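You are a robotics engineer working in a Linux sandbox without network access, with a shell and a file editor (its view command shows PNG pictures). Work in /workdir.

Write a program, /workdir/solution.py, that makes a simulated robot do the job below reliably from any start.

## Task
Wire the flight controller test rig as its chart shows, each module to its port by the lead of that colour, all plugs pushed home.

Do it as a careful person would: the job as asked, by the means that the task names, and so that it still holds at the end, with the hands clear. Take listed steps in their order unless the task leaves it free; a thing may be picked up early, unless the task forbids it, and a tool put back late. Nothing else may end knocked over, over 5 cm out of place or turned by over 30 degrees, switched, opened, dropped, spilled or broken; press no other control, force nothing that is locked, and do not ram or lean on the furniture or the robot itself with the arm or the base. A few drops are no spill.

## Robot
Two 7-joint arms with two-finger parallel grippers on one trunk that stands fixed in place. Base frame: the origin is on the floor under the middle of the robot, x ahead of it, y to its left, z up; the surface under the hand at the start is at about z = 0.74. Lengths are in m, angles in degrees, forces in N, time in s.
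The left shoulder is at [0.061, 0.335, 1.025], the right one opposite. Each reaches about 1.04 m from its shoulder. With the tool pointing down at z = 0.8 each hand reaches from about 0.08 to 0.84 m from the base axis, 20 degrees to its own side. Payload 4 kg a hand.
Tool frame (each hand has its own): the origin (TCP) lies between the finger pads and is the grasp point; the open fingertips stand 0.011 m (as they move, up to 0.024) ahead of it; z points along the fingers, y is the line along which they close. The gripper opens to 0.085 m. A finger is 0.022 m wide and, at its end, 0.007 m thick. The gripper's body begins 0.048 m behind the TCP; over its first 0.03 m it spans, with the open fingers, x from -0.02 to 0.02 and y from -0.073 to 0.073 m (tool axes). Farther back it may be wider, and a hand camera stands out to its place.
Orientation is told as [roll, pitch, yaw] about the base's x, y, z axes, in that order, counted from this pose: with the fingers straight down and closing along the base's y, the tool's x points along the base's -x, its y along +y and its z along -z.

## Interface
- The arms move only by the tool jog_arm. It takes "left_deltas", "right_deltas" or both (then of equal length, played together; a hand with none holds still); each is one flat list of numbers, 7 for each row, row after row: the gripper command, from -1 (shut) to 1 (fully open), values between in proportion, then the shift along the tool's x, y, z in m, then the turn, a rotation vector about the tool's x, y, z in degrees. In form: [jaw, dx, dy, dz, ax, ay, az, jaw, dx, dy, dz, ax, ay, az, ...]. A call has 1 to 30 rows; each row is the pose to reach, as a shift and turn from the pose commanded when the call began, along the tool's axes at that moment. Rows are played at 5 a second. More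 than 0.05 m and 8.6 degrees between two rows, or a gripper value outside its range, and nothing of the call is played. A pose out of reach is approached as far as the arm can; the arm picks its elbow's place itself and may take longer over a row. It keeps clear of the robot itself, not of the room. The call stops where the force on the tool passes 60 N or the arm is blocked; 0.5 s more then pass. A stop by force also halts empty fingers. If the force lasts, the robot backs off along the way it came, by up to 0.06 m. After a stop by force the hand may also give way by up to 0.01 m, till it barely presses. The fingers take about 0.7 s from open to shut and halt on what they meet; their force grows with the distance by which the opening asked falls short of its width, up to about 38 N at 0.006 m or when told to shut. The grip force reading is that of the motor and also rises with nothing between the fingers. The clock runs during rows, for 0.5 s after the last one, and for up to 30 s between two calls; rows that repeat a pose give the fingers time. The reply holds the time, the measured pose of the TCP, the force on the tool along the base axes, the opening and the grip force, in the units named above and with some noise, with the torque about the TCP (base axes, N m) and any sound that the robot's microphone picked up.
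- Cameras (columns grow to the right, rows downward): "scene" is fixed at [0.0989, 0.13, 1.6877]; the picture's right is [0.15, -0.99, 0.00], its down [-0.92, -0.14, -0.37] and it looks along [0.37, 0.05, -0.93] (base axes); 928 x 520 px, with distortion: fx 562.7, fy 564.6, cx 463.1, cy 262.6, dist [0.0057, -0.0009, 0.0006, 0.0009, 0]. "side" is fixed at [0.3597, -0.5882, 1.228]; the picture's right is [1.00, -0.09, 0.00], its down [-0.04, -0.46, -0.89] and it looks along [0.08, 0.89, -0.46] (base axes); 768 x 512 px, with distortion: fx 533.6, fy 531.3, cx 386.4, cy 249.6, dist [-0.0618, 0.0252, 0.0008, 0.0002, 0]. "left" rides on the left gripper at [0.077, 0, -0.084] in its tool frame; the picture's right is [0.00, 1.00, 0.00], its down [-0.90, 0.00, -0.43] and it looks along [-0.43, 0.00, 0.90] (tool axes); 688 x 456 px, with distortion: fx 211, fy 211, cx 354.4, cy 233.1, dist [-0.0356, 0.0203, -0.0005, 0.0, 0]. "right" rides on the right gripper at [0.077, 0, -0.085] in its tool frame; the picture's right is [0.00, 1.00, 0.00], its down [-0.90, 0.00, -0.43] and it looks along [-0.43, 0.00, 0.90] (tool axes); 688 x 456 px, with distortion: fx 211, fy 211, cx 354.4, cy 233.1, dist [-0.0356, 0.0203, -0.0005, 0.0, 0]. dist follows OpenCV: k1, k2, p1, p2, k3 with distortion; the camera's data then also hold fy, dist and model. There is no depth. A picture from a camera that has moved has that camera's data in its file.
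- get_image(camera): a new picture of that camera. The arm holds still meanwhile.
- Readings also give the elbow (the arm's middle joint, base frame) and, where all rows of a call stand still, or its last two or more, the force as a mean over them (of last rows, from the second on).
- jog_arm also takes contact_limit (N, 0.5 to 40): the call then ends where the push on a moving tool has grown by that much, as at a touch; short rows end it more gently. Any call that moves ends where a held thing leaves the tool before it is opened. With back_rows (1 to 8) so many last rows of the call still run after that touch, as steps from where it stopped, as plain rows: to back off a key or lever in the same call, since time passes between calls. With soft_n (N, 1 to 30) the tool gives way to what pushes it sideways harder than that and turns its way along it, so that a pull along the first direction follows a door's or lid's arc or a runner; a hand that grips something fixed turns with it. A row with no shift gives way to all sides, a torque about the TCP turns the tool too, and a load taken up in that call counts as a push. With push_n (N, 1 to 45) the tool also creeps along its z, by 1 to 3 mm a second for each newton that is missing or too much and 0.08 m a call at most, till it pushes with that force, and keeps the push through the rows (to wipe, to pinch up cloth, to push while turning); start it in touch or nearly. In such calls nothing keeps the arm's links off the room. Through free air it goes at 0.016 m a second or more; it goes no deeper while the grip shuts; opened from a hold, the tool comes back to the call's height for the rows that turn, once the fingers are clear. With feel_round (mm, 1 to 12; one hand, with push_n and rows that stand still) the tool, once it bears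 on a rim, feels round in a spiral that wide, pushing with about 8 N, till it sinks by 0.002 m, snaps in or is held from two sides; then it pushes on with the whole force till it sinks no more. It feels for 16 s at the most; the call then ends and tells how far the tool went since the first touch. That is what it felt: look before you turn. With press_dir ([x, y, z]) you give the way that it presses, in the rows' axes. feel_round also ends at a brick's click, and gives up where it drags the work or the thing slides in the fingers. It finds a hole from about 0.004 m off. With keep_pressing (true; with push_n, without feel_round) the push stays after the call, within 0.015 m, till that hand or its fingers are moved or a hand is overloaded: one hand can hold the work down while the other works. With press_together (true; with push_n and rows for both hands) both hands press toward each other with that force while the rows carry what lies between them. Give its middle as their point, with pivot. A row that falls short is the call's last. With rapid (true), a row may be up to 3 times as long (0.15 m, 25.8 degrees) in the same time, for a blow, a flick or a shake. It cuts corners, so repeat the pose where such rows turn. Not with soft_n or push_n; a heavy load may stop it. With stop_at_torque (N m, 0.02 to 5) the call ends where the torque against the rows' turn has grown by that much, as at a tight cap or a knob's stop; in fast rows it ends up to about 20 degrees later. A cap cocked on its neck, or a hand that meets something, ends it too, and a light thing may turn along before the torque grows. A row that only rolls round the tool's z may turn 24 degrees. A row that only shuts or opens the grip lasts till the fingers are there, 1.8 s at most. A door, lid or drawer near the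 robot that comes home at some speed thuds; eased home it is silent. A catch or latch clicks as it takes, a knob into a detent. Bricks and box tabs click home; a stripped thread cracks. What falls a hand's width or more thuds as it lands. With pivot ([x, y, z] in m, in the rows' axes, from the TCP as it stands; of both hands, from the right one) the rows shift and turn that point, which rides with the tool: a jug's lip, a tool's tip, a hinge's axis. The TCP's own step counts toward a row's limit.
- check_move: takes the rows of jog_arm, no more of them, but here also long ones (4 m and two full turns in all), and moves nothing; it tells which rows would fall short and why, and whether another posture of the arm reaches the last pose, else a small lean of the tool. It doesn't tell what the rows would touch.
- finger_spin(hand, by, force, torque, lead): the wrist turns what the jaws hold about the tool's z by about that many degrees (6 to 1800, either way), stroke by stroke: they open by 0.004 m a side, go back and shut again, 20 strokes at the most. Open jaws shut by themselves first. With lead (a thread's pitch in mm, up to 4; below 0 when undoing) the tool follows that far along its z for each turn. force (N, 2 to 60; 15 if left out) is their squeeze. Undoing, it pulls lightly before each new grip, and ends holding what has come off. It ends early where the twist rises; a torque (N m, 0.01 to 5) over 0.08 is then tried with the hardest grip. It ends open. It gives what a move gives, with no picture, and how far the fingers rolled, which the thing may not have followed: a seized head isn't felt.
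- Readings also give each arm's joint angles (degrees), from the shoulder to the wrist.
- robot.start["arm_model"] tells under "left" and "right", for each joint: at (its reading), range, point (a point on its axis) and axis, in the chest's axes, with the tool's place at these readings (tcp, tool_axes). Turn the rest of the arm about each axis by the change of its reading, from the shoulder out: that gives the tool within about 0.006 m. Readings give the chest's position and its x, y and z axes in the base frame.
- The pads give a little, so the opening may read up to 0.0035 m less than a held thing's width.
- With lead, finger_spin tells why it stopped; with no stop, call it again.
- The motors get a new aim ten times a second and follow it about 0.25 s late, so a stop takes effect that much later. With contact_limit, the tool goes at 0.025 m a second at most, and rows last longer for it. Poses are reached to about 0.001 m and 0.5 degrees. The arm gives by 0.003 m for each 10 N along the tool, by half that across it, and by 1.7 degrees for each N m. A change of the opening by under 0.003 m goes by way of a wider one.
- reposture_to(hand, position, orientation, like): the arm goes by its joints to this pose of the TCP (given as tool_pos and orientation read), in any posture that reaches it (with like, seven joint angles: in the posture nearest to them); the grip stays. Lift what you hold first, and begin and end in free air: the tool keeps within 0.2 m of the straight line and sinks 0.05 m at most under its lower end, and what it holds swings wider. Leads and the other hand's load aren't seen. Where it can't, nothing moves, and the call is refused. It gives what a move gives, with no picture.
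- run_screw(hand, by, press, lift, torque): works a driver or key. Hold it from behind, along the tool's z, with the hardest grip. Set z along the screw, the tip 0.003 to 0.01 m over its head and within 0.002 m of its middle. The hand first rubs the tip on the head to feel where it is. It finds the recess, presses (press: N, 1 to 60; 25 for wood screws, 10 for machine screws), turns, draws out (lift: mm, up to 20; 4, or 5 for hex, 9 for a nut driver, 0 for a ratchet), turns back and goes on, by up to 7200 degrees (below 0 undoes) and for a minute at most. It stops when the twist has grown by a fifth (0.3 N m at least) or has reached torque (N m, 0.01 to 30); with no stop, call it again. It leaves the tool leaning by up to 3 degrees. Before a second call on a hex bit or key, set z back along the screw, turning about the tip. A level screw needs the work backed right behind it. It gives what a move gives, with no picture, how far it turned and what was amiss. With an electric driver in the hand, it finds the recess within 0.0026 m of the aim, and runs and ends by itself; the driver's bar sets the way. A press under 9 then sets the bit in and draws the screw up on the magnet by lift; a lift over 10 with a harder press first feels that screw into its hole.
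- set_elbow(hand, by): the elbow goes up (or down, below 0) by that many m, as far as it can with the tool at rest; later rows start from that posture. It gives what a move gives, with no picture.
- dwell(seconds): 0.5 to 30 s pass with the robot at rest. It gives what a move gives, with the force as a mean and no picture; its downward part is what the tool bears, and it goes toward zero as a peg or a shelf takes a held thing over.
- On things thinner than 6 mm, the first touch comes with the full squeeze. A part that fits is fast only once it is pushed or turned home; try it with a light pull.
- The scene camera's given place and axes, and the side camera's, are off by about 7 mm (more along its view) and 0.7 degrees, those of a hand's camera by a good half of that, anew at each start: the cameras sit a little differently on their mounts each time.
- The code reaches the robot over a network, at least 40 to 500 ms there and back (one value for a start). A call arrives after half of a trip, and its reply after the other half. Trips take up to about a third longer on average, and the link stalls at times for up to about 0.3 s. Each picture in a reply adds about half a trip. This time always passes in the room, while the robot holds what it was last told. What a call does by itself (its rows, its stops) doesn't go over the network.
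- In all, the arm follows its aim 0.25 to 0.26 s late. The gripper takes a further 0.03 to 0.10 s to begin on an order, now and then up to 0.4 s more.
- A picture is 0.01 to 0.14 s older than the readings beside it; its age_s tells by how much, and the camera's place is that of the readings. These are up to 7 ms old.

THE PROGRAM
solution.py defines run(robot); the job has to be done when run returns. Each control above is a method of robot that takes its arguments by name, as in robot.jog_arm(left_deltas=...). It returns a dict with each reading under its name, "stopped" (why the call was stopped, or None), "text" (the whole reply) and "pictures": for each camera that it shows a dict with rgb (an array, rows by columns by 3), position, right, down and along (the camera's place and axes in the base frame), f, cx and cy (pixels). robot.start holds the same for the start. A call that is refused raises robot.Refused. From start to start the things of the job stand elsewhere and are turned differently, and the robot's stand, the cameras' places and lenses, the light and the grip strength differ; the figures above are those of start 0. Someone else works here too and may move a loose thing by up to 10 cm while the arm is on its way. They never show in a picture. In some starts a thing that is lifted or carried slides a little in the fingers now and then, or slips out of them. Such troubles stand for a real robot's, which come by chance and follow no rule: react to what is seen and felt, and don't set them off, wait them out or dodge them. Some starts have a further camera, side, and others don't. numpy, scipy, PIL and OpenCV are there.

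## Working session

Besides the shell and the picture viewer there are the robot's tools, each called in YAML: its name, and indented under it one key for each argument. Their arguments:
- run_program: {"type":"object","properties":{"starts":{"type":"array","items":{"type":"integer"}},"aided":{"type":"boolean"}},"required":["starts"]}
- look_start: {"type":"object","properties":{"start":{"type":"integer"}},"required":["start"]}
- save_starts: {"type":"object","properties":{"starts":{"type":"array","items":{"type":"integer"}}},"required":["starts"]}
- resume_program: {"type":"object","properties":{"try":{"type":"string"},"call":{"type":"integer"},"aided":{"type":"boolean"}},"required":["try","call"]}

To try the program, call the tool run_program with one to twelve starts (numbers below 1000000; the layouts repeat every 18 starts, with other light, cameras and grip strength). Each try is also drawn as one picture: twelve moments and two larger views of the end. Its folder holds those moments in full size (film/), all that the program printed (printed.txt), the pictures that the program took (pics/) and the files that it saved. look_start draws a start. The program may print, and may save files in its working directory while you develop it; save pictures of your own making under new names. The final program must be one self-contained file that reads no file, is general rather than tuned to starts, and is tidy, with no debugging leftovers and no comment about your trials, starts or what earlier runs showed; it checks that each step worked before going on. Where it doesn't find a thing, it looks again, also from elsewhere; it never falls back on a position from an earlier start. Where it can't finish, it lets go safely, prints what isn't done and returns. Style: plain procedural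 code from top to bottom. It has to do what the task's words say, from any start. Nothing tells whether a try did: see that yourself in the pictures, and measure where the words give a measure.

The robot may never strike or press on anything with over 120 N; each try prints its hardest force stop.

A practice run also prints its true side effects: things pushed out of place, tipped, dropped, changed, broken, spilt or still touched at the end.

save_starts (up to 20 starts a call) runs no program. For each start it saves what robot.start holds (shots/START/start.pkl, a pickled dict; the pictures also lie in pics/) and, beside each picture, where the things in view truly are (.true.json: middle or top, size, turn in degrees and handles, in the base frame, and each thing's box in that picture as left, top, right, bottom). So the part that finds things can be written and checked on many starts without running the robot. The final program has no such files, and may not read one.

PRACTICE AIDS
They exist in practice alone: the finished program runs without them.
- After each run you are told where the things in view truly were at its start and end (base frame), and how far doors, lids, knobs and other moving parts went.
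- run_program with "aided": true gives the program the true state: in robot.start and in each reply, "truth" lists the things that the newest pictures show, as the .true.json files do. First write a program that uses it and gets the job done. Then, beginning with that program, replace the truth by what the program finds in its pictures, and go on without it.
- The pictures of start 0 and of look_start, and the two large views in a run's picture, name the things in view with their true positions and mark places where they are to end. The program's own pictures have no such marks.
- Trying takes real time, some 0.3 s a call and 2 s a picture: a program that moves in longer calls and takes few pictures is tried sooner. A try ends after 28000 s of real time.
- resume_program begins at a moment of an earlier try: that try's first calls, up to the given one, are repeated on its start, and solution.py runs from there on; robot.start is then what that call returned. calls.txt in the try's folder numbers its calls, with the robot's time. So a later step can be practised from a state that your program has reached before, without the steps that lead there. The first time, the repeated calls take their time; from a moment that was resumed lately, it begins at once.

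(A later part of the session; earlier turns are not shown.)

```bash
cd /workdir && cat src/h_plan.py src/i_handle.py src/x_run.py
```

```text
# ---------------------------------------------------------------- planning the next move

def home_of(socket):
    return np.array([-BODY[0], SOCKETS[socket][0]])


def heading_of(direction):
    return np.degrees(np.arctan2(direction[..., 1], direction[..., 0]))


def bend_of(one, other):
    """Where a lead's bend comes to lie, on the robot's side of its two plugs."""
    span = (one - other) * np.where(one[..., 1:] < other[..., 1:], -1, 1)
    width = np.maximum(np.linalg.norm(span, axis=-1, keepdims=True), 1e-6)
    return (one + other) / 2 + span[..., ::-1] * [-1, 1] / width * np.sqrt(np.maximum(LEG ** 2 - width ** 2 / 4, 0))


def loop_outline(colour):
    """The part of the mat that a lead covers once both its plugs are home."""
    right, left = sorted(SOCKETS[name][0] for name in CHART[colour])
    depth, middle = bend_of(*map(home_of, CHART[colour]))
    return [(0, left), (-0.06, left), (depth, middle + 0.015), (depth, middle - 0.015), (-0.06, right), (0, right)]


def along_line(sheet, field, start, end):
    """A map's values at points spread along straight lines."""
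    return look_up(sheet, field, start[..., None, :] + (end - start)[..., None, :] * np.linspace(0.1, 1, 9)[:, None])


def cost_maps(job, sheet, loose, colour, reserved):
    """What it costs to have a lead's plug lie, land or stay at each place, and its cable lie or be dragged there.

    The loops of the reserved leads are still to be laid and must not come to lie over this lead."""
    x, y = np.moveaxis(sheet["xy"], -1, 0)
    others = [other for other in CHART if other != colour and not set(CHART[other]) <= job["wired"]]
    any_cable = distance_to(sheet, other_masks(sheet, colour) > 0.4)
    loose_cable = distance_to(sheet, sum((sheet["masks"][other] for other in others), 0 * x) > 0.4)
    loose_plug = distance_to(sheet, draw(sheet, [plug_outline(plug) for other in others for plug in loose[other]]))
    loops = draw(sheet, [loop_outline(other) for other in reserved])
    from_loops = distance_to(sheet, loops) - distance_to(sheet, ~loops)
    span = np.linalg.norm(from_rig(job["rig"], np.dstack([x, y, 0 * x]))[..., :2] - SHOULDER, axis=-1)
    right_end = MAT[1] if colour == "white" else TABLE[1]
    crowded = 5 * ramp(-any_cable, -0.028, -0.008) ** 2 + 8 * ramp(-loose_plug, -0.04, -0.015) ** 2
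    awkward = (6 * ramp(x, -0.08, -0.03) + 6 * ramp(y, 0.24, 0.28) + 20 * ramp(-x, 0.235, 0.285)
               + 10 * ramp(right_end - y, -0.045, -0.01) + 10 * ramp(-span, -0.275, -0.215) + 10 * ramp(span, 0.69, 0.76))
    stay = 15 * ramp(-from_loops, -0.04, -0.02) + 4 * ramp(-from_loops, -0.09, -0.04) + 60 * np.maximum(-from_loops, 0)
    return {"lie": crowded + awkward + stay, "stay": stay,
            "land": cv2.GaussianBlur(crowded + awkward + stay, (0, 0), 0.012 / sheet["step"]),
            "drag": 6 * ramp(-loose_plug, -0.03, -0.005) + 1.5 * ramp(-loose_cable, -0.015, -0.005),
            "cable": ((30 if reserved else 12) * ramp(-loose_plug, -0.025, -0.005) + 4 * ramp(-loose_cable, -0.015, -0.005)
                      + 3 * (from_loops < 0) + 10 * ramp(y, WALL - 0.02, WALL + 0.02) + 10 * ramp(x, -0.03, 0.0)
                      + 3 * ramp(right_end - y, 0.0, 0.03))}


def lying_cost(sheet, maps, held, other):
    """The cost of a lead's cable when its held plug ends at one place and its other plug lies at another."""
    bend, apart = bend_of(held, other), np.linalg.norm(held - other, axis=-1)
    cable = sum(along_line(sheet, maps["cable"], end, bend).mean(-1) for end in (held, other))
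    return cable + 4 * ramp(-apart, -0.19, -0.13) + 8 * ramp(-np.abs(held - other)[..., 1], -0.11, 0.0) + 1000 * (apart > 0.26)


def landing_cost(job, sheet, maps, socket, next_socket, landing):
    """The cost of landing a lead's other plug at a place while the held one goes into a socket."""
    home, next_home = home_of(socket), home_of(next_socket)
    bend, last_bend = bend_of(home, landing), bend_of(home, next_home)
    crossed = (landing[..., 1] - home[1]) * (next_home[1] - home[1]) <= 0
    heading = heading_of(landing - [-0.06, home[1]])
    askew = 3 * ramp(np.abs(heading), 115, 160) + 4 * ramp(-roll_margin(job, landing, heading), -45, -20)
    swept = np.maximum(*(along_line(sheet, maps["drag"], start, last_bend).max(-1) for start in (bend, (bend + landing) / 2)))
    return look_up(sheet, maps["land"], landing) + lying_cost(sheet, maps, home, landing) + askew + swept + 1000 * crossed


def plan_move(job, sheet, loose, colour, reserved):
    """A lead's next move: into a socket, or out of the way if loops are reserved. None if it cannot be taken.

    The move has a landing place for the lead's other plug unless that one stays in its socket,
    and a spot at which the held plug is laid down if it does not go in."""
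    grip = choose_grip(job, sheet, loose, colour, not reserved)
    if grip is None:
        return None
    maps, names = cost_maps(job, sheet, loose, colour, reserved), CHART[colour]
    spots = plane_grid(np.array([-0.165, -0.06]), [0, 1], [1, 0], 0.31, 0.09, 0.015).reshape(-1, 2)
    home = [name for name in names if name in job["wired"] and name != grip.get("socket")]
    socket = landing = None
    if reserved:
        cost = (look_up(sheet, maps["land"], spots)[:, None] + look_up(sheet, maps["lie"], spots)
                + lying_cost(sheet, maps, spots[None], spots[:, None]))
        landing = spots[cost.min(1).argmin()]
    elif home:
        socket, cost = names[1 - names.index(home[0])], np.zeros(1)
    else:
        cost = np.array([landing_cost(job, sheet, maps, *pair, spots) for pair in (names, names[::-1])])
        socket, landing = names[cost.min(1).argmin()], spots[cost.min(0).argmin()]
    other = home_of(home[0]) if landing is None else landing
    spot_cost = look_up(sheet, maps["lie"], spots) + lying_cost(sheet, maps, spots, other)
    if socket:
        side = np.sign(2 * SOCKETS[socket][0] - sum(SOCKETS[name][0] for name in names))
        spot_cost += 10 * ((spots[:, 1] - other[1]) * side < 0) + 1000 * (np.linalg.norm(spots - grip["target"][:2], axis=-1) < 0.04)
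    spot = spots[spot_cost.argmin()]
    heading = np.clip(heading_of(0.85 * spot + 0.15 * other - bend_of(spot, other)), -70, 70)
    in_the_way = look_up(sheet, maps["stay"], np.array([plug[:2] for plug in loose[colour]]).reshape(-1, 2)).sum()
    return {"colour": colour, "grip": grip, "socket": socket, "landing": landing, "spot": np.array([*spot, heading]),
            "cost": float(cost.min()), "gain": float(in_the_way - look_up(sheet, maps["stay"], np.array([spot, other])).sum())}


def choose_move(job, sheet, loose, open_leads):
    """The next move: loose leads are taken out from where the first open lead's loop will lie, then that lead is plugged in."""
    room = distance_to(sheet, draw(sheet, [loop_outline(open_leads[0])]))
    moves = [plan_move(job, sheet, loose, other, open_leads[:rank]) for rank, other in enumerate(open_leads)
             if rank and job["cleared"].count(other) < 3 and not job["wired"] & set(CHART[other])
             and any(look_up(sheet, room, plug[:2]) < 0.025 for plug in loose[other])]
    moves = [move for move in moves if move and move["gain"] > 5]
    if not moves:
        return plan_move(job, sheet, loose, open_leads[0], [])
    move = min(moves, key=lambda move: move["cost"] + move["grip"]["cost"])
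    job["cleared"].append(move["colour"])
    return move


# ---------------------------------------------------------------- handling a lead

def held_pose(job, ahead, left, height, heading=0.0):
    """The hand's pose that puts the held plug's middle level at a place in the rig's frame."""
    axes = hand_axes(job["rig"][3] + heading, job["held"]["tilt"])
    return from_rig(job["rig"], [ahead, left, height]) - axes @ job["held"]["offset"], axes


def best_grip(job, sheet, loose, move, plug):
    """The cheapest grip on a plug with which the arm also reaches the move's end."""
    def cost(grip):
        end = (-0.02, SOCKETS[move["socket"]][0], 0.06, 0.0) if move["socket"] else (*move["spot"][:2], 0.03, move["spot"][2])
        unfit = move["socket"] is not None and not can_plug_in(grip)
        return grip["cost"] + 5 * ramp(-reach_margin(rig_pose(job, *end, grip["tilt"])), -0.025, 0.01) + 5 * unfit
    return min(find_grips(job, sheet, loose, move["colour"], plug, "plug"), key=cost, default=None)


def hover(job, goal):
    return move_over(job, goal) and travel(job, [raised(goal, 0.055)], rest=2)


def aim_at_plug(job, loose, move):
    """Looks at a lying plug from close by, following it if it has moved. Returns the grip for it, or None."""
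    grip = move["grip"]
    for _ in range(3):
        plug = grip["target"]
        if not hover(job, grip_pose(job, plug, grip)):
            return None
        sheet = flatten(job, take_view(job), plug[:2], (0.06, 0.06), 0.0007)
        seen = fit_plug(sheet, move["colour"], plug[:2], [plug[2], plug[2] + 180])
        grip = best_grip(job, sheet, loose, move, seen)
        print("hover", seen, grip)
        if seen[3] > WORST_MISFIT or grip is None:
            return None
        if np.linalg.norm(seen[:2] - plug[:2]) < 0.008 and abs(wrap(seen[2] - plug[2])) < 15:
            return grip
    return None


def take_hold(job, loose, move):
    """Closes the fingers on a lying plug, a plug in its socket or a cable. Returns whether they hold just that."""
    kind = move["grip"]["kind"]
    grip = aim_at_plug(job, loose, move) if kind == "plug" else move["grip"]
    if grip is None:
        return False
    height = SOCKET_HEIGHT if kind == "socket" else BODY[2]
    goal = raised(grip_pose(job, grip["target"], grip), height - BODY[2])
    if not ((kind == "plug" or hover(job, goal)) and travel(job, [raised(goal, 0.055), raised(goal, 0.035)], step=0.02, rest=0)
            and travel(job, [goal], step=0.005, contact_limit=10)):
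        print("blocked", pose(job)[0] - goal[0])
        return False
    settle(job, *raised(goal, -0.0035 if kind == "cable" else 0.0), within=0.001, tries=1)
    width = set_opening(job, 0.0)
    print("width", round(width, 4))
    if not (width < 0.006 if kind == "cable" else 0.012 < width < 0.0158):
        set_opening(job, GRIP_OPENING)
        return False
    place, axes = pose(job)
    job["held"] = {**grip, "width": width, "offset": axes.T @ (from_rig(job["rig"], [*grip["target"][:2], height]) - place) * [1, 0, 1]}
    if kind == "socket":
        travel(job, [held_pose(job, -0.045, grip["target"][1], height)], step=0.005)
        job["heard"].clear()
    return still_held(job)


def still_held(job):
    return job["reading"]["left_grip_width"] > job["held"]["width"] - 0.003


def free_heading(job, heading, places):
    """The hand's heading nearest to the one that points the held plug so, with room for the hand at all these places."""
    things, wanted = fixed_things(job), wrap(heading + job["held"]["turn"])
    for turn in np.clip(wanted, -110, 110) * np.linspace(1, 0, 9):
        goals = [within_reach(held_pose(job, *place, turn)) for place in places]
        if (all(clearance(things, goal) > 0.012 for goal in goals) and reach_margin(goals[-1]) > 0.005
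                and roll_margin(job, np.array(places)[:, :2], turn).min() > 25):
            break
    return turn


def lift_point(job, sheet, colour):
    """The place over which the held lead is lifted: near its middle, away from the wall, the rig and the shoulder."""
    lead = np.vstack([job["held"]["target"][:2], sheet["xy"][sheet["masks"][colour] > 0.5]])
    place = np.clip(lead.mean(0) + [0.03, 0.0], [-0.16, -0.34], [-0.06, 0.195])
    outward = place - to_rig(job["rig"], [*SHOULDER, 0.0])[:2]
    return place + outward * max(0.0, 0.37 / np.linalg.norm(outward) - 1)


def lay_out(job, start, landing, end):
    """Lifts the held lead till it hangs clear, which draws it out from among the others, and lays it out afresh.

    Its other plug is let down on the landing place, and the cable is laid from there towards end."""
    length = max(np.linalg.norm(end - landing), LAYING_PATH[-1][0])
    lifting = [(*start, height) for height in (CARRY_HEIGHT, 0.25, LAYING_PATH[0][1])]
    laying = [(*(landing + (end - landing) * away / length), height) for away, height in LAYING_PATH]
    crossing = np.linspace(lifting[-1], laying[0], 2 + int(np.linalg.norm(start - laying[0][:2]) / 0.13))
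    heading = free_heading(job, heading_of(end - landing), lifting + laying)
    print("laying", round(heading_of(end - landing)), round(heading))
    lifting, crossing, laying = ([within_reach(held_pose(job, *place, heading)) for place in places]
                                 for places in (lifting, crossing, laying))
    # The hanging lead swings once in six rows, so crossing over in stages of twelve leaves it calm.
    crossing_step = np.linalg.norm(crossing[1][0] - crossing[0][0]) / 11.5 + 1e-6
    stages = [([raised(pose(job), 0.05), within_reach((lifting[0][0], pose(job)[1])), lifting[0]], 0.025), (lifting[1:], 0.02),
              *(([goal], crossing_step) for goal in crossing[1:]), (laying[1:], 0.015)]
    for goals, step in stages:
        if not (travel(job, goals, step) and still_held(job)):
            print("short", job["reading"]["stopped"], job["reading"]["left_joint angles"])
            return False
        ease_arm(job)
        if goals[-1] is lifting[-1] or goals[-1] is crossing[-1]: take_picture(job)
    return True


def lay_down(job, spot):
    """Lays the held plug on the mat, coming from its cable's side so that the cable trails behind it."""
    place = (*spot[:2], BODY[2] + 0.0005)
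    goal = held_pose(job, *place, free_heading(job, spot[2], [place]))
    behind = goal[0] - 0.025 * turn_z(spot[2])[:, 0], goal[1]
    if clearance(fixed_things(job), behind) < 0.008 or reach_margin(behind) < 0.005:
        behind = goal
    if not (move_over(job, behind) and travel(job, [above(behind, 0.085), raised(goal, 0.025)], step=0.025)):
        print("fell short", job["reading"]["stopped"], job["reading"]["left_joint angles"])
        goal = raised(pose(job), goal[0][2] - pose(job)[0][2])
    if still_held(job):
        travel(job, [goal], step=0.005, contact_limit=6)


def gap_to_home(job):
    place, axes = pose(job)
    return -to_rig(job["rig"], place + axes @ job["held"]["offset"])[0] - BODY[0]


def plug_in(job, socket):
    """Pushes the held plug into a socket, feeling for it if need be. Returns whether it snapped home."""
    left, kind = SOCKETS[socket]
    over = held_pose(job, -0.06, left, SOCKET_HEIGHT + 0.01)
    before = held_pose(job, -BODY[0] - TIP[kind] - 0.005, left, SOCKET_HEIGHT)
    if not (move_over(job, over) and travel(job, [over], step=0.025, rest=2) and still_held(job)):
        print("carry", job["reading"]["stopped"], job["reading"]["left_joint angles"])
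        return False
    take_picture(job)
    for feel in (False, True):
        travel(job, [before], step=0.01)
        settle(job, *before)
        if not still_held(job):
            break
        count = len(job["heard"])
        if feel:
            inward = pose(job)[1].T @ turn_z(job["rig"][3])[:, 0]
            jog(job, [np.zeros(6)] * 3, push_n=18, feel_round=5, press_dir=inward.tolist())
        else:
            travel(job, [held_pose(job, -BODY[0] + 0.013, left, SOCKET_HEIGHT)], step=0.0025, rest=2, contact_limit=18)
        print("push", socket, job["held"]["width"], round(gap_to_home(job), 4), job["heard"][count:])
        if any("snap" in line for line in job["heard"][count:]):
            return True
    travel(job, [before, over], step=0.01)
    return False


def make_move(job, sheet, loose, move):
    """Takes a lead, lays it out afresh if it is free, and puts the held plug into its socket or down on the mat."""
    job["wired"].discard(move["grip"].get("socket"))
    if not take_hold(job, loose, move):
        job["failed"].append((move["colour"], move["grip"]["target"][:2]))
    else:
        socket = move["socket"] if can_plug_in(job["held"]) else None
        end = np.array([-0.06, SOCKETS[socket][0]]) if socket else move["spot"][:2]
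        laid = move["landing"] is None or lay_out(job, lift_point(job, sheet, move["colour"]), move["landing"], end)
        if laid and socket and plug_in(job, socket):
            job["wired"].add(socket)
        elif still_held(job):
            lay_down(job, move["spot"])
            if move["socket"]:
                job["failed"].append((move["colour"], move["spot"][:2]))
    if job["held"]:
        set_opening(job, GRIP_OPENING)
        job["held"] = None


def check_sockets(job):
    """Looks along the rig, and puts in afresh each plug that does not look home; an empty socket counts as open again."""
    doubtful = []
    for first in range(0, len(SOCKETS), 3):
        names = list(SOCKETS)[first:first + 3]
        if job["wired"] & set(names):
            move_over(job, rig_pose(job, 0.0, SOCKETS[names[1]][0], 0.14))
            view = take_view(job)
            doubtful += [(colour, name) for colour in CHART for name in CHART[colour]
                         if name in job["wired"] & set(names) and not looks_home(job, view, colour, name)]
    job["heard"].clear()
    for colour, name in doubtful:
        print("reseat", name)
        make_move(job, None, None, {"colour": colour, "grip": socket_grip(name), "socket": name, "landing": None,
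                                    "spot": np.array([-0.11, SOCKETS[name][0], 0.0])})


# ---------------------------------------------------------------- the job

def wire_rig(job):
    """Plugs the leads in one after the other, looking afresh before every move."""
    lost, misses = [], 0
    job["opening"]["left"] = GRIP_OPENING
    for _ in range(50):
        if job["wired"] == set(SOCKETS) or any("pop" in line for line in job["heard"]):
            check_sockets(job)
        open_leads = [colour for colour in ORDER if colour not in lost and not set(CHART[colour]) <= job["wired"]]
        if not open_leads:
            return
        sheet, loose = survey(job, VIEWPOINTS[misses])
        print("state", set(job["wired"]), list(job["failed"]), loose)
        move = choose_move(job, sheet, loose, open_leads)
        print("move", move)
        if move:
            make_move(job, sheet, loose, move)
        elif misses == len(VIEWPOINTS) - 1:
            lost.append(open_leads[0])
        misses = 0 if move else (misses + 1) % len(VIEWPOINTS)


def run(robot):
    job = {"robot": robot, "reading": robot.start, "opening": {"left": FULL_OPENING, "right": FULL_OPENING},
           "heard": [], "mount": np.zeros(6), "rig": None,
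           "held": None, "wired": set(), "failed": [], "cleared": []}
    make_room(job)
    measure_rig(job)
    wire_rig(job)
    sheet, loose = survey(job, VIEWPOINTS[0])
    print("state", set(job["wired"]), list(job["failed"]), loose)
    print("END", len(job["wired"]), len(job["failed"]))
```

```bash
cd /workdir && ls runs | tail -30; cat lg.py; cat show.py; python3 lg.py 013_start14 | cut -c1-260 | head -24
```

```text
008_start5
008_start6
008_start7
008_start8
008_start9
009_start0
009_start1
009_start2
009_start3
010_start0
010_start2
010_start5
011_start0
011_start6
012_start0
012_start1
012_start10
012_start14
012_start2
012_start3
012_start5
012_start8
013_start0
013_start1
013_start10
013_start14
013_start17
013_start3
013_start5
013_start8
from dv import *
def f(p): return '(%d,%d,%d)'%(round(-p[0]*1000),round(p[1]*1000),round(p[2])) if len(p)>2 else '(%d,%d)'%(round(-p[0]*1000),round(p[1]*1000))
def lines(run):
    L=pickle.load(open(f'/workdir/runs/{run}/log.pkl','rb')); out=['']; m=None
    for n,name,a,e in L:
        if name!='print':
            if 'refused' in e: out[-1]+=f' REFUSED{n} '+e['refused'][:80]; continue
            h=[l for l in e.get('text','').splitlines() if l.startswith('heard') and l!='heard: snap']
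            if h: out[-1]+=f' !!{n}:{h[0][7:]}'
            if e.get('stopped') and 'changed' not in e['stopped'] and 'feel_round' not in a: out[-1]+=f" !!{n}:{e['stopped'][15:70]}"
            if any('out of reach' in k for k in e): out[-1]+=f" !!{n}:REACH{e['left_joint angles']}"
            continue
        k=a[0]
        if k=='state':
            if m and m['landing'] is not None and a[3][m['colour']]:
                p=min(a[3][m['colour']],key=lambda p:np.linalg.norm(p[:2]-m['landing'])); d=p[:2]-m['landing']
                out[-1]+=f' land{d[0]*-1000:+.0f},{d[1]*1000:+.0f},h{p[2]:.0f}'
            miss=[c[0]+str(sum(p[3]<0.3 for p in a[3][c])) for c in CHART if sum(p[3]<0.3 for p in a[3][c])!=len(set(CHART[c])-a[1])]
            out.append(f'{n} '+('MISS '+','.join(miss)+' ' if miss else '')); m=None
        elif k=='move':
            m=a[1]; out[-1]+=('none' if m is None else f"{m['colour'][0].upper()}{'' if m['grip']['kind']=='plug' else '-'+m['grip']['kind']}{f(m['grip']['target'][:3])}>{m['socket'] or f(m['spot'])}"+('' if m['landing'] is None else '/'+f(m['landing'])+f" c{m['cost']:.0f}"))
        elif k=='hover':
            g=a[2]; out[-1]+=(f" m{a[1][3]:.2f}" if a[1][3]>0.08 else '')+(' nogrip' if not g else '' if can_plug_in(g) and g['cost']<1.5 else f" g[{g['turn']},{g['along']*1000:.0f},{g['tilt']},{g['lean']},{g['cost']:.1f}]")
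        elif k=='width': out[-1]+=f" w{a[1]*1000:.1f}" if not 0.01365<a[1]<0.0146 else ''
        elif k=='push': out[-1]+=(f" gap{a[3]*1000:.1f}" if abs(a[3])>0.002 else '')+('' if a[4] else ' NOSNAP')
        elif k=='laying': out[-1]+=f' L{a[1]}'+(f'/{a[2]}' if abs(a[1]-a[2])>3 else '')
        elif k=='home': out[-1]+='' if 0<a[2]<0.03 else f' home:{a[1]}={a[2]}'
        elif k!='rig': out[-1]+=' '+' '.join(str(x) for x in a)[:130]
    return [l for l in out if l]
if __name__=='__main__':
  for r in sys.argv[1:]:
    print('##',r); print('\n'.join(lines(r)))
from dv import *
# usage: show.py run ov [from to] | show.py run pic|crop n n n
run=sys.argv[1]; L,pics,rig,mount=load(run)
def lab(im,t):
    im=np.ascontiguousarray(im); cv2.putText(im,str(t),(5,im.shape[0]-8),0,0.55,(255,255,0),2); return im
if sys.argv[2]=='ov':
    a,b=(int(sys.argv[3]),int(sys.argv[4])) if len(sys.argv)>4 else (0,9999)
    st={n:kw for n,name,kw,e in L if name=='print' and kw[0]=='state'}; mv={n:kw[1] for n,name,kw,e in L if name=='print' and kw[0]=='move'}
    ps=[p for p in pics if p['n'] in st and a<=p['n']<=b]
    step=0.0018 if len(ps)>9 else 0.0014
    ims=[]
    px=lambda q:(int(round((0.34-q[1])/step)),int(round((0.03-q[0])/step)))
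    for p in ps:
        g=plane_grid(from_rig(rig,[-0.135,-0.025,0.0065]),[0,-1,0],[-1,0,0],0.365,0.165,step); v=make_view(p,mount)
        im=np.ascontiguousarray(sample(v['rgb'],project(v,g)))
        for c,pl in st[p['n']][3].items():
            for q in pl: cv2.line(im,px(q),px(q[:2]+0.018*turn_z(q[2])[:2,0]),(0,0,0),1)
        m=mv.get(p['n'])
        if m:
            cv2.circle(im,px(m['grip']['target']),7,(0,255,255),1)
            for q in ([m['landing']] if m['landing'] is not None else [])+([] if m['socket'] else [m['spot']]): cv2.circle(im,px(q),4,(255,0,255),1)
        ims.append(lab(im,p['n']))
    save('m.png',tile(ims,4 if len(ps)>9 else 3))
else:
    ns=[int(a) for a in sys.argv[3:]]
    crop=np.s_[100:380,200:510] if sys.argv[2]=='crop' else np.s_[:,:]
    ims=[lab(p['rgb'][crop],p['n']) for p in pics if p['n'] in ns]
    save('m.png',tile(ims,min(len(ims),5 if sys.argv[2]=='crop' else 2)))
## 013_start14
22 Y(56,-117,-6)>(210,-75,43)/(180,-330) c4 L97 land+15,+3,h-68
47 R(41,-76,-8)>D/(75,-270) c1 L87 land+5,+2,h-103
74 R(80,-268,-103)>POWER
94 O(124,147,33)>MOTORS/(120,-30) c1 L-70 land+12,+9,h152
121 MISS g1 O(132,-21,152)>F
139 MISS g1 W(115,251,15)>(210,240,47)/(165,-15) c0 L100 land+3,+5,h-69
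162 MISS g0 G-cable(75,104,-86)>C/(90,225) c1 w2.9 L-90/-68 land+21,-61,h71
182 G(111,164,71)>C/(105,210) c0 w12.9 L-77/-38 gap6.3 NOSNAP gap5.9 NOSNAP land+49,-22,h153
217 G(154,188,153)>C/(105,210) c0 L-77/-29 !!225:REACH[36.5, 80.3, 118.7, 115.8, 112.7, -117.6, -175.3] short None [36.5, 80.3, 118.7, 115.8, 112.7, -117.6, -175.3] !!226:REACH[36.4, 80.3, 118.8, 116.1, 112.9, -117.5, -175.4] fell short None [36.4, 80.3, 118.8
230 MISS g1,y1 G(77,-4,-72)>C/(105,225) c0 !!231:REACH[36.5, 83.2, 117.9, 118.4, 110.1, -117.4, -175.4] !!232:REACH[36.4, 83.2, 118.0, 118.6, 110.2, -117.4, -175.7] land-26,-133,h-100
233 MISS g1,y0 G(77,-4,-72)>C/(120,225) c0 !!234:REACH[36.7, 83.1, 118.2, 119.3, 110.2, -117.1, -175.3] !!235:REACH[36.7, 82.9, 118.3, 119.4, 110.5, -117.2, -175.6] land-41,-133,h-102
236 MISS g1,y0 G-cable(89,51,-88)>C/(105,210) c0 !!237:REACH[36.8, 82.9, 118.3, 119.6, 110.6, -117.1, -175.4] blocked [0.0068 0.0453 0.0994] !!238:REACH[36.8, 82.9, 118.4, 119.8, 110.7, -117.1, -175.7] land-26,-118,h-101
239 MISS g1,y0 G-cable(71,132,65)>C/(105,210) c0 !!240:REACH[36.9, 82.8, 118.5, 120.0, 110.9, -117.0, -175.6] blocked [-0.0131 -0.036   0.0994] !!241:REACH[36.7, 82.8, 118.5, 120.3, 111.0, -116.9, -175.7] land-25,-118,h-102
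242 MISS g1,y0 G-cable(50,154,19)>C/(105,210) c0 !!243:REACH[36.6, 82.6, 118.4, 120.6, 110.9, -116.9, -175.6] blocked [-0.0354 -0.0571  0.0995] !!244:REACH[36.4, 82.9, 119.0, 120.9, 111.1, -117.4, -175.5] land-26,-118,h-101
245 MISS g1,y0,b1 G-cable(29,81,-4)>C/(105,210) c0 !!246:REACH[36.2, 82.8, 118.9, 120.8, 111.2, -117.3, -175.3] blocked [-0.0583  0.0173  0.1002] !!247:REACH[36.3, 82.8, 119.1, 121.1, 111.3, -117.3, -175.6] land-26,-119,h-102
248 MISS g1,y0,b1 G(77,-4,-75)>C/(105,210) c0 !!249:REACH[36.5, 82.7, 119.2, 121.7, 111.2, -117.1, -175.3] !!250:REACH[36.6, 82.5, 119.4, 122.0, 111.4, -117.0, -175.6] land-25,-119,h-101
251 MISS y0,b1 G(80,91,-101)>C/(105,210) c0 !!252:REACH[36.2, 82.4, 119.1, 122.1, 111.5, -117.1, -175.5] !!253:REACH[36.4, 82.3, 119.2, 122.3, 111.7, -116.9, -175.3] land-25,-119,h-101
254 MISS y0,b1 G(80,91,-101)>C/(120,225) c0 !!255:REACH[36.2, 82.3, 119.2, 122.3, 111.7, -116.9, -175.6] !!256:REACH[36.3, 82.2, 119.4, 122.5, 111.9, -116.9, -175.9] land-40,-134,h-100
257 MISS y1,b1 G(80,91,-100)>C/(105,210) c0 !!258:REACH[35.9, 82.5, 119.8, 122.6, 112.0, -117.4, -175.4] !!259:REACH[36.1, 82.4, 120.0, 123.4, 112.0, -117.2, -175.4] land-25,-119,h-100
260 MISS y1,b1 G-cable(87,39,-84)>C/(105,225) c0 !!261:REACH[36.3, 82.4, 120.1, 123.5, 112.1, -117.1, -175.4] blocked [-0.0094  0.059   0.1016] !!262:REACH[36.1, 82.3, 120.2, 123.8, 112.3, -117.1, -175.5] land-25,-134,h-100
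263 MISS y1,b1 G-cable(40,156,-1)>C/(105,225) c0 !!264:REACH[36.2, 82.3, 120.2, 123.7, 112.3, -117.1, -175.5] blocked [-0.0573 -0.0572  0.1018] !!265:REACH[36.0, 82.1, 120.4, 123.9, 112.5, -117.0, -175.7] land-25,-135,h-100
266 MISS y1,b1 G-cable(71,131,67)>C/(105,225) c0 !!267:REACH[35.7, 81.9, 120.1, 124.2, 112.6, -117.1, -175.6] blocked [-0.0286 -0.0309  0.1028] !!268:REACH[35.7, 81.8, 120.2, 124.3, 112.8, -117.0, -175.4] land-25,-134,h-101
269 MISS y1,b1 G-cable(28,81,-1)>C/(105,210) c0 !!270:REACH[35.7, 81.7, 120.4, 124.9, 112.6, -116.9, -175.4] blocked [-0.073   0.0199  0.1028] !!271:REACH[35.7, 81.7, 120.4, 125.0, 112.8, -116.8, -175.3] land-25,-120,h-101
```

```bash
cd /workdir && python3 lg.py 013_start17 | cut -c1-260 | head -40
```

```text
## 013_start17
22 Y(152,-158,-24)>(225,-30,39)/(210,-285) c0 L93 land+6,+10,h-102
46 B(72,-254,-25)>(225,-195,63)/(105,-345) c4 L129/110 land+12,-22,h-32
68 MISS y1 R(44,-68,9)>D/(120,-240) c3 L75 land+5,+12,h-57
97 R(125,-228,-57)>POWER
114 O(123,144,30)>F/(150,-285) c2 L65 land+4,+13,h-101
145 MISS g1,y1 O(154,-272,-101)>MOTORS w13.1
164 MISS g1 W(49,237,20)>(165,240,36)/(165,-15) c2 L90 land+10,+6,h-103
187 MISS g1 G(89,39,-16)>C/(90,210) c1 m0.13 g[0,13,7,0,5.4] L-98/-86 land+30,-1,h71
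211 G(120,209,71)>C/(120,210) c0 L-73/-36 land+38,-30,h138
239 G(158,180,138)>COMPASS w13.2 gap4.8 NOSNAP gap4.6 NOSNAP
270 G(132,224,77)>COMPASS w13.1 gap3.2 NOSNAP gap2.7 NOSNAP
300 G(92,193,48)>COMPASS g[0,-7,7,0,2.0] w13.1 gap3.7 NOSNAP gap5.3 NOSNAP
326 G-socket(14,19,0)>C/(120,210) c0 !!333:pop L-73/-36 land+45,-28,h83
354 MISS y1 G(165,182,83)>COMPASS
374 W(179,257,61)>E/(120,180) c0 L-76 gap10.5 NOSNAP gap10.7 NOSNAP land+13,+12,h125
410 W(133,192,125)>E/(120,180) c0 L-76 !!419:REACH[58.7, 84.8, 123.9, 116.5, 111.7, -117.3, -175.1] short None [58.7, 84.8, 123.9, 116.5, 111.7, -117.3, -175.1] !!420:REACH[58.9, 84.8, 124.0, 116.7, 111.9, -117.3, -175.5] fell short None [58.9, 84.8, 124.0, 11
424 MISS y1 W(142,-80,-113)>E/(135,165) c0 !!425:REACH[58.9, 87.6, 123.1, 119.1, 109.4, -117.4, -175.3] !!426:REACH[58.7, 87.4, 122.9, 119.4, 109.5, -117.5, -175.3] land-24,-93,h-115
427 MISS y0 W(111,72,-115)>CAMERA/(135,-45) c0 m0.17 g[180,-14,7,0,5.6] L94/-86 !!436:pop, pop home:COMPASS=-1 home:C=-1 reseat COMPASS w0.0 reseat C w0.0 land+7,-3,h-84
475 W(142,-48,-84)>(195,45,18)/(210,-135) c2 L85 land+27,+17,h-47
500 G(65,-1,-72)>COMPASS/(90,15) c0 w13.1 L83 gap5.8 NOSNAP gap5.7 NOSNAP land+13,+40,h-41
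536 G(103,55,-41)>COMPASS/(90,0) c0 w13.4 L83 gap5.9 NOSNAP gap5.8 NOSNAP land+34,+35,h-56
573 G(124,35,-56)>COMPASS/(90,0) c1 w12.9 L83 gap4.4 NOSNAP gap4.7 NOSNAP land-9,-11,h-67
606 MISS y1 G(81,-11,-67)>COMPASS/(90,15) c0 L83 land-19,+7,h-81
632 G(71,22,-81)>C w13.3 gap5.2 NOSNAP gap5.1 NOSNAP
663 MISS y1 G(166,119,-61)>C w13.2 gap5.6 NOSNAP gap5.9 NOSNAP
689 G(124,71,-52)>C w13.2 gap5.2 NOSNAP gap5.2 NOSNAP
717 G(167,120,-60)>C w13.1 gap5.7 NOSNAP gap6.0 NOSNAP
748 MISS y1 G(122,73,-50)>C w13.3 gap4.6 NOSNAP gap5.2 NOSNAP
776 G-socket(14,245,0)>COMPASS/(90,15) c0 !!783:pop L83 land-18,+12,h-78
804 G(72,27,-78)>C w13.4 gap3.3 NOSNAP gap3.3 NOSNAP
835 G-socket(14,245,0)>COMPASS/(90,30) c0 !!842:pop L82 land+3,+21,h-71
862 G(93,51,-71)>C m0.10 w18.8
873 G(93,50,-70)>C m0.11 w18.8
885 MISS y1 G(93,49,-68)>C m0.11 w18.8
897 G-socket(14,245,0)>COMPASS/(90,15) c0 !!903:pop L83 land-11,+19,h-54
923 G-socket(14,245,0)>COMPASS/(90,15) c0 !!930:pop L83 land-8,+19,h-54
949 MISS y1 G-socket(14,245,0)>COMPASS/(90,15) c0 !!956:pop L83 land-9,+20,h-53
974 G-socket(14,245,0)>COMPASS/(90,15) c0 !!981:pop L83 land-8,+19,h-53
1001 G-socket(14,245,0)>COMPASS/(90,15) c0 !!1008:pop L83 land-9,+19,h-52
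```

```bash
cd /workdir && python3 lg.py 013_start8 013_start10 | cut -c1-200; python3 show.py 013_start17 ov 22 430
```

```text
## 013_start8
21 Y(107,-130,-26)>(225,-45,43)/(195,-300) c0 L97 land+3,-3,h-75
43 B(60,-219,-24)>(240,-15,52)/(165,-255) c5 L107 land-1,-14,h-59
64 R(46,71,2)>POWER/(135,-30) c0 L-71 land+4,+7,h133
88 R(139,-23,133)>D gap6.4 NOSNAP gap5.8 NOSNAP
116 R(91,-42,42)>D
131 O(86,125,4)>MOTORS/(135,-15) c0 L-67/-42 land+22,+2,h85
157 O(157,-13,85)>F
176 G(117,84,-5)>C/(135,180) c0 g[0,-7,7,0,2.9] L-65 land+2,+11,h131
202 G(137,191,131)>COMPASS w12.7 gap7.5 NOSNAP gap7.3 NOSNAP
230 G(234,167,64)>COMPASS
248 W(105,249,0)>E/(135,165) c0 L-71/-18 gap4.7 NOSNAP land+33,-37,h95
276 W(168,128,95)>CAMERA
294 Y(208,-50,99)>A/(150,225) c1 w13.2 L-55/-28 land+8,+1,h130
323 Y(158,226,130)>RECEIVER
342 B(259,-1,127)>VIDEO/(105,30) c0 w12.6 L-76 !!351:REACH[64.1, 80.3, 110.3, 86.9, 99.6, -117.5, -175.3] short None [64.1, 80.3, 110.3, 86.9, 99.6, -117.5, -175.3] !!352:REACH[64.3, 80.3, 110.3, 87.2
356 B(177,-196,-123)>VIDEO/(105,30) c0 !!357:REACH[64.4, 83.2, 110.5, 89.6, 97.1, -117.3, -175.3] !!358:REACH[64.4, 83.2, 110.6, 89.9, 97.2, -117.3, -175.5] land+75,-102,h-144
359 B(180,-72,-144)>VIDEO/(105,30) c0 g[180,-4,7,0,0.0] L-118/62 land-14,-53,h72
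381 B(91,-23,72)>VIDEO/(105,30) c0 m0.42 g[0,13,7,0,4.5] land-14,-53,h71
388 B(91,-23,71)>B/(120,-150) c0 m0.41 g[0,13,7,0,4.5] land+104,-51,h-64
395 B(224,-201,-64)>VIDEO/(105,30) c0 m0.24 m0.15 L-76 gap3.8 NOSNAP gap3.9 NOSNAP land-24,-7,h38
436 B(81,23,38)>VIDEO/(105,30) c0 m0.10 w18.7 land-25,-9,h30
445 B(80,21,30)>VIDEO/(105,30) c0 L-76 land+19,-11,h6
469 B(124,19,6)>B g[0,-4,7,0,2.2]
491  END 12 9
## 013_start10
22 B(113,-200,35)>(90,-345,26)/(225,-225) c2 L-42 land+4,+12,h174
44 Y(113,-106,-3)>(225,-45,39)/(210,-300) c3 L93 land+1,+7,h-62
68 R(152,-66,4)>D/(150,-150) c1 L56 land+13,-19,h-144
97 Y(165,-95,60)>(225,-45,43)/(195,-300) c0 w12.7 L97 land+21,+20,h-60
118 R(163,-169,-144)>POWER w13.2
138 O(127,168,0)>MOTORS/(150,15) c0 L-67 land-1,+6,h124
166 O(149,21,124)>F
186 W(80,234,-5)>(195,30,38)/(150,-165) c1 L103 land-3,-3,h-113
214 G(71,48,-64)>C/(105,240) c1 L-78/-20 land+42,-52,h87
242 G(147,188,87)>COMPASS
259 W(147,-168,-113)>CAMERA/(135,-45) c0 L68 !!266:REACH[39.1, 27.1, 6.5, 103.3, 175.3, -56.7, 175.3] short None [39.1, 27.1, 6.5, 103.3, 175.3, -56.7, 175.3] !!267:REACH[38.9, 27.0, 6.5, 103.5, 175.1
271 MISS b1 W(206,38,-36)>CAMERA/(135,-75) c0 m0.81 land-1,+21,h164
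277 W(189,47,135)>CAMERA/(135,-45) c0 L68 gap11.9 NOSNAP gap7.8 NOSNAP land+6,+1,h-130
310 W(141,-44,-130)>CAMERA/(135,-45) c0 m0.10 L68 !!318:REACH[18.0, 24.6, 7.2, 107.8, 175.0, -54.9, 175.7] short None [18.0, 24.6, 7.2, 107.8, 175.0, -54.9, 175.7] !!319:REACH[18.1, 24.6, 7.3, 107.8, 
323 MISS b1 W(87,83,-175)>CAMERA/(135,-75) c0 !!324:REACH[15.9, 26.9, 4.4, 109.4, 175.9, -50.9, 174.7] !!325:REACH[15.9, 26.9, 4.4, 109.4, 175.9, -50.9, 174.7] land-48,+158,h-175
326 MISS b1 W(87,83,-175)>CAMERA/(135,-75) c0 !!327:REACH[15.9, 26.9, 4.4, 109.4, 175.9, -50.9, 174.7] !!328:REACH[15.9, 26.9, 4.4, 109.4, 175.9, -50.9, 174.7] land-48,+158,h-175
329 MISS b1 W-cable(83,166,32)>CAMERA/(135,-75) c0 !!330:REACH[15.9, 26.9, 4.4, 109.4, 175.9, -50.9, 174.7] blocked [ 0.0049 -0.0792  0.0964] !!331:REACH[15.9, 26.9, 4.4, 109.4, 175.9, -50.9, 174.7] l
332 MISS b1 W-cable(155,112,-1)>CAMERA/(135,-75) c0 !!333:REACH[15.9, 26.9, 4.4, 109.4, 175.9, -50.9, 174.7] blocked [ 0.0768 -0.0253  0.0964] !!334:REACH[15.9, 26.9, 4.4, 109.4, 175.9, -50.9, 174.7] 
335 MISS b1 W-cable(173,72,-4)>CAMERA/(135,-75) c0 w0.0 L77 land-49,+158,h-176
358 W(142,198,89)>CAMERA/(135,-45) c0 m0.14 w14.6 L68 land-20,+11,h-178
385 W(115,-34,-178)>E g[180,-4,7,0,0.0]
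401 W(231,14,-108)>E m0.08 w14.6
422 Y(215,-280,-60)>RECEIVER/(135,-30) c0 w12.5 L72 land+16,+6,h-153
450 Y(151,-24,-153)>A g[180,-4,7,0,0.0]
466 Y(198,13,-72)>A w12.9
486 B(86,-345,-18)>B/(135,-120) c0 L67 gap3.9 NOSNAP gap3.3 NOSNAP land+35,+20,h-75
525 B(170,-100,-75)>VIDEO/(135,15) c0 L-65 land+15,+14,h62
552 B(150,29,62)>B m0.10 gap2.7 NOSNAP home:A=0.0312 reseat A w13.2 !!588:pop gap11.9 NOSNAP
602  END 12 12
```

View /workdir/tmp/m.png

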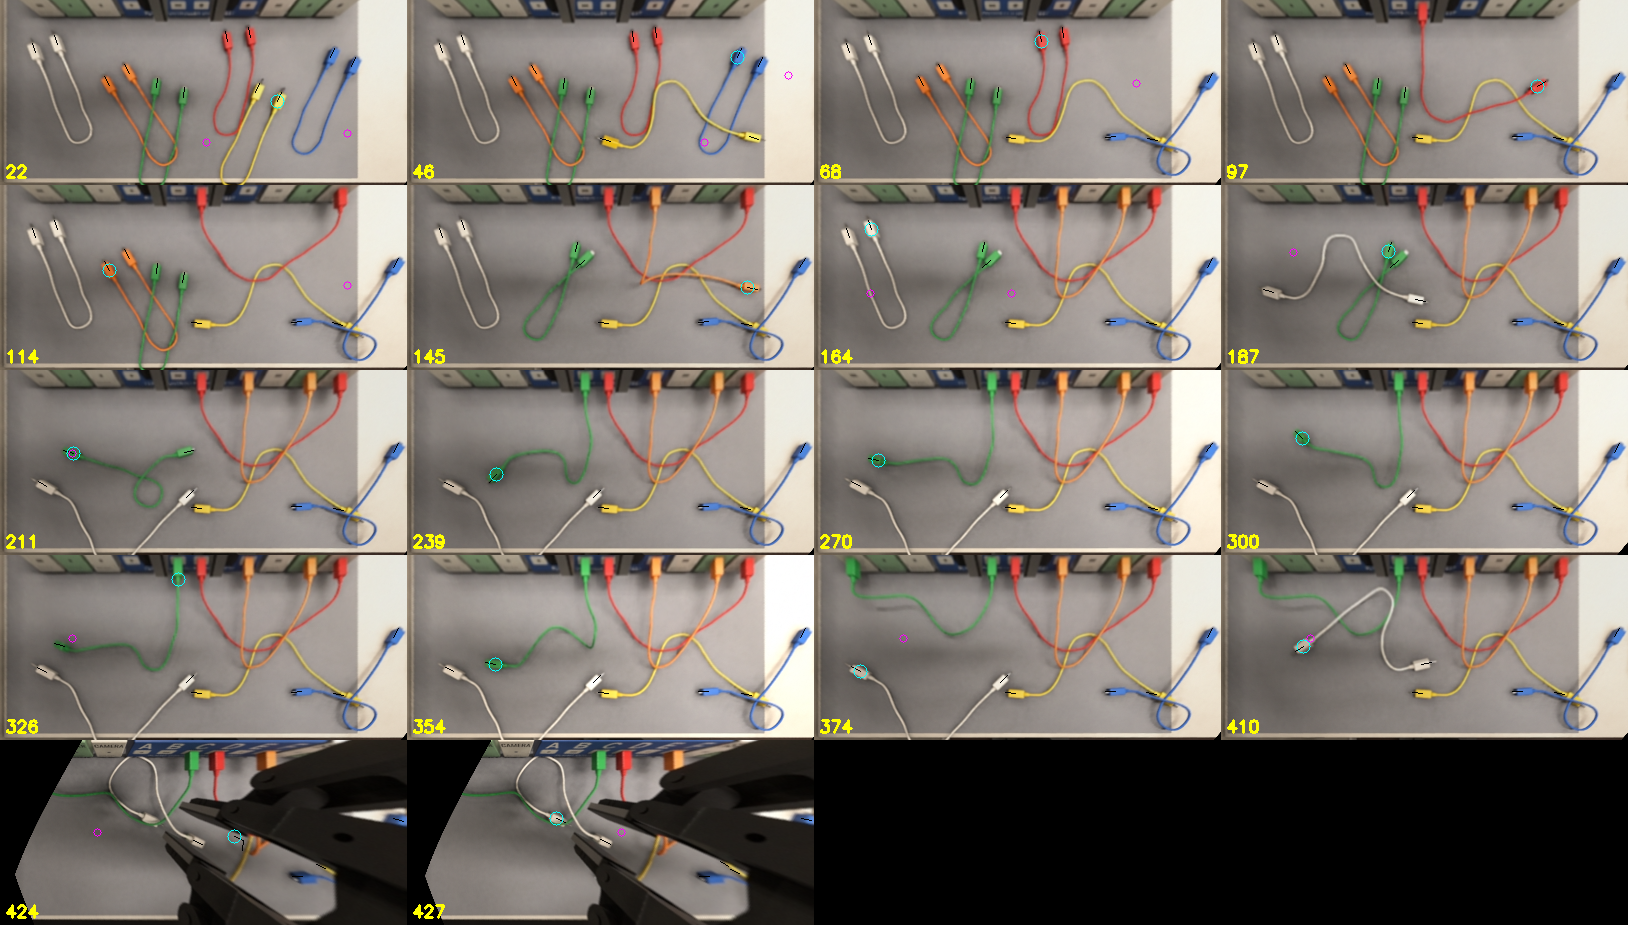

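```bash
cd /workdir && ls old/v012; cat old/v012/h_*.py; python3 show.py 013_start10 ov 22 602
```

```text
a_head.py
b_camera.py
c_rig.py
d_motion.py
e_survey.py
f_plugs.py
g_grip.py
h_plan.py
i_handle.py
x_collect.py
x_run.py
z_dev.py


# ---------------------------------------------------------------- planning the next move

def sockets_of(colour):
    """A lead's two sockets, the left one first."""
    return sorted(CHART[colour], key=lambda name: -SOCKETS[name][0])


def homes_of(colour):
    return np.array([[-BODY[0], SOCKETS[name][0]] for name in sockets_of(colour)])


def bend_of(places):
    """Where a lead's bend comes to lie; places are those of its left and its right plug."""
    span = places[..., 0, :] - places[..., 1, :]
    width = np.maximum(np.linalg.norm(span, axis=-1, keepdims=True), 1e-6)
    return places.mean(-2) + span[..., ::-1] * [-1, 1] / width * np.sqrt(np.maximum(LEG ** 2 - width ** 2 / 4, 0))


def loop_outline(colour):
    """The part of the mat that a lead covers once both its plugs are home."""
    (_, left), (_, right) = homes_of(colour)
    depth, middle = bend_of(homes_of(colour))
    return [(0, left), (-0.06, left), (depth, middle + 0.015), (depth, middle - 0.015), (-0.06, right), (0, right)]


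def points_between(start, end, count):
    return start[..., None, :] + (end - start)[..., None, :] * np.linspace(0.1, 1, count)[:, None]


def cost_maps(job, sheet, loose, colour, reserved):
    """What it costs to have a lead's plug lie, stay or be dragged at each place, and its cable lie there.

    The loops of the reserved leads are still to be laid and must not come to lie over this lead."""
    x, y = np.moveaxis(sheet["xy"], -1, 0)
    others = [other for other in CHART if other != colour and loose[other]]
    any_cable = distance_to(sheet, other_masks(sheet, colour) > 0.4)
    loose_cable = distance_to(sheet, sum((sheet["masks"][other] for other in others), 0 * x) > 0.4)
    loose_plug = distance_to(sheet, draw(sheet, [plug_outline(plug) for other in others for plug in loose[other]]))
    loops = draw(sheet, [loop_outline(other) for other in reserved])
    from_loops = distance_to(sheet, loops) - distance_to(sheet, ~loops)
    span = np.linalg.norm(from_rig(job["rig"], np.dstack([x, y, 0 * x]))[..., :2] - SHOULDER, axis=-1)
    right_end = MAT[1] if colour == "white" else TABLE[1]
    crowded = 5 * ramp(-any_cable, -0.028, -0.008) ** 2 + 8 * ramp(-loose_plug, -0.04, -0.015) ** 2
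    awkward = (4 * ramp(x, -0.08, -0.03) + 6 * ramp(y, 0.24, 0.28) + 15 * ramp(-x, 0.235, 0.285)
               + 10 * ramp(right_end - y, -0.045, -0.01) + 10 * ramp(-span, -0.275, -0.215) + 10 * ramp(span, 0.69, 0.76))
    return {"lie": crowded + awkward,
            "stay": 15 * ramp(-from_loops, -0.04, -0.02) + 4 * ramp(-from_loops, -0.09, -0.04) + 60 * np.maximum(-from_loops, 0),
            "drag": 12 * ramp(-loose_cable, -0.03, -0.01) + 2 * ramp(-any_cable, -0.02, -0.005),
            "cable": ((30 if reserved else 12) * ramp(-loose_plug, -0.025, -0.005) + 4 * ramp(-loose_cable, -0.015, -0.005) + 3 * (from_loops < 0)
                      + 10 * ramp(y, WALL - 0.02, WALL + 0.02) + 10 * ramp(x, -0.03, 0.0) + 3 * ramp(right_end - y, 0.0, 0.03))}


def try_moves(sheet, maps, places, home, side, targets, to_socket):
    """The plugs' places, which of them are home, and the cost, if one plug of a lead is taken to each of the targets."""
    held, partner, anchored = places[..., side, :], places[..., 1 - side, :], home[..., 1 - side]
    apart = np.linalg.norm(partner - targets, axis=-1)
    dragged = np.where(anchored, 0.0, np.maximum(apart - TAUT, 0))
    landing = partner + (targets - partner) * (dragged / np.maximum(apart, 1e-6))[..., None]
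    after = np.stack(np.broadcast_arrays(targets, landing)[::1 - 2 * side], -2)
    now_home = np.stack(np.broadcast_arrays(to_socket, anchored)[::1 - 2 * side], -1)
    bend = bend_of(after)
    cable = look_up(sheet, maps["cable"], points_between(after, bend[..., None, :], 9)).mean((-1, -2))
    sweep = look_up(sheet, maps["drag"], points_between(partner, landing, 6)).max(-1) * ramp(dragged, 0, 0.03) + 8 * dragged
    stirred = (look_up(sheet, maps["lie"], landing) + 0.5) * ramp(apart, 0.1, TAUT) * (1 + ramp(dragged, 0, 0.05))
    spot = np.where(to_socket, 0.0, look_up(sheet, maps["lie"], targets))
    crossed = 20 * ramp(after[..., 1, 1] - after[..., 0, 1], -0.045, -0.015)
    pushed = 15 * np.maximum(bend_of(places)[..., 0] - bend[..., 0] - 0.03, 0)
    cost = 1 + spot + 2 * cable * ~now_home.all(-1) + crossed + pushed + np.where(anchored, 0.0, sweep + stirred) + np.linalg.norm(targets - held, axis=-1)
    return after, now_home, cost + 1000 * (home[..., side] | (anchored & (apart > 0.26)))


def plan_move(job, sheet, loose, colour, reserved):
    """The best next move of a lead, looking two moves ahead: into its sockets, or out of the reserved loops if there are any."""
    names, homes, maps = sockets_of(colour), homes_of(colour), cost_maps(job, sheet, loose, colour, reserved)
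    home = np.array([name in job["wired"] for name in names])
    lying = list(loose[colour])
    plugs = [np.array([*place, 0.0]) if is_home else lying.pop(0) for place, is_home in zip(homes, home)]
    places = np.array(plugs)[:, :2]
    spots = plane_grid(np.array([-0.165, -0.06]), [0, 1], [1, 0], 0.31, 0.09, 0.01).reshape(-1, 2)
    spots = spots[look_up(sheet, maps["lie"], spots) < 8]
    to_socket = np.arange(len(spots) + 1) == len(spots)

    def outlook(places, home):
        if reserved:
            return look_up(sheet, maps["stay"], places).sum(-1) + 12 * np.linalg.norm(places[..., 0, :] - places[..., 1, :], axis=-1)
        return np.where(home, 0.0, 5 + np.linalg.norm(places - homes, axis=-1) / 0.03).sum(-1)

    grips = [[] if is_home else find_grips(job, sheet, loose, colour, plug) for plug, is_home in zip(plugs, home)]
    grip_cost = [min([grip["cost"] for grip in found], default=50.0) + 4 * sum(
        other == colour and np.linalg.norm(place - plug[:2]) < 0.02 for other, place in job["failed"]) for found, plug in zip(grips, plugs)]
    plug_cost = [min([grip["cost"] for grip in found if can_plug_in(grip)], default=50.0)
                 - min([grip["cost"] for grip in found], default=0.0) for found in grips]
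    best = None
    for side in (0, 1):
        if not grips[side]:
            continue
        targets, next_targets = (np.vstack([spots, homes[end]]) for end in (side, 1 - side))
        after, now_home, cost = try_moves(sheet, maps, places, home, side, targets, to_socket)
        cost = cost + grip_cost[side] + plug_cost[side] * to_socket
        refuge = int(cost[:-1].argmin())
        cost[:-1] += 1000 * (np.linalg.norm(spots - places[side], axis=-1) < 0.04)
        value = cost + outlook(after, now_home)
        kept = np.union1d(np.argsort(value)[:150], [len(spots)])
        last, last_home, last_cost = try_moves(sheet, maps, after[kept, None], now_home[kept, None], 1 - side, next_targets, to_socket)
        unmoved = np.linalg.norm(after[kept, 1 - side] - places[1 - side], axis=-1) < 0.02
        last_cost = last_cost + unmoved[:, None] * (grip_cost[1 - side] + plug_cost[1 - side] * to_socket)
        value[kept] = np.minimum(value[kept], cost[kept] + (last_cost + outlook(last, last_home)).min(1))
        choice = int(value.argmin())
        if best is None or value[choice] < best["value"]:
            best = {"colour": colour, "plug": plugs[side], "socket": names[side] if to_socket[choice] else None,
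                    "spot": lying_pose(after[refuge if to_socket[choice] else choice], side),
                    "value": float(value[choice]), "gain": float(outlook(places, home) - value[choice]), "after": after[choice]}
    return best


def lying_pose(places, side):
    """The place and heading in which one of a lead's plugs lies at ease."""
    bend = bend_of(places)
    direction = 0.7 * places[side] + 0.3 * places.mean(0) - bend
    return np.array([*places[side], np.clip(np.degrees(np.arctan2(direction[1], direction[0])), -90, 90)])


def choose_move(job, sheet, loose):
    """The next move: loose leads are taken out from where the next lead's loop will lie, then that lead is plugged in."""
    open_leads = [colour for colour in ORDER if not set(CHART[colour]) <= job["wired"]]
    seen = [colour for colour in open_leads if len(loose[colour]) == len(set(CHART[colour]) - job["wired"])]
    for colour in seen:
        room = distance_to(sheet, draw(sheet, [loop_outline(colour)]))
        moves = [plan_move(job, sheet, loose, other, open_leads[:open_leads.index(other)]) for other in seen[seen.index(colour) + 1:]
                 if look_up(sheet, room, np.array(loose[other])[:, :2]).min() < 0.025]
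        moves = [move for move in moves if move and move["gain"] > 1]
        move = min(moves, key=lambda move: move["value"]) if moves else plan_move(job, sheet, loose, colour, [])
        if move:
            return move
    return None
```

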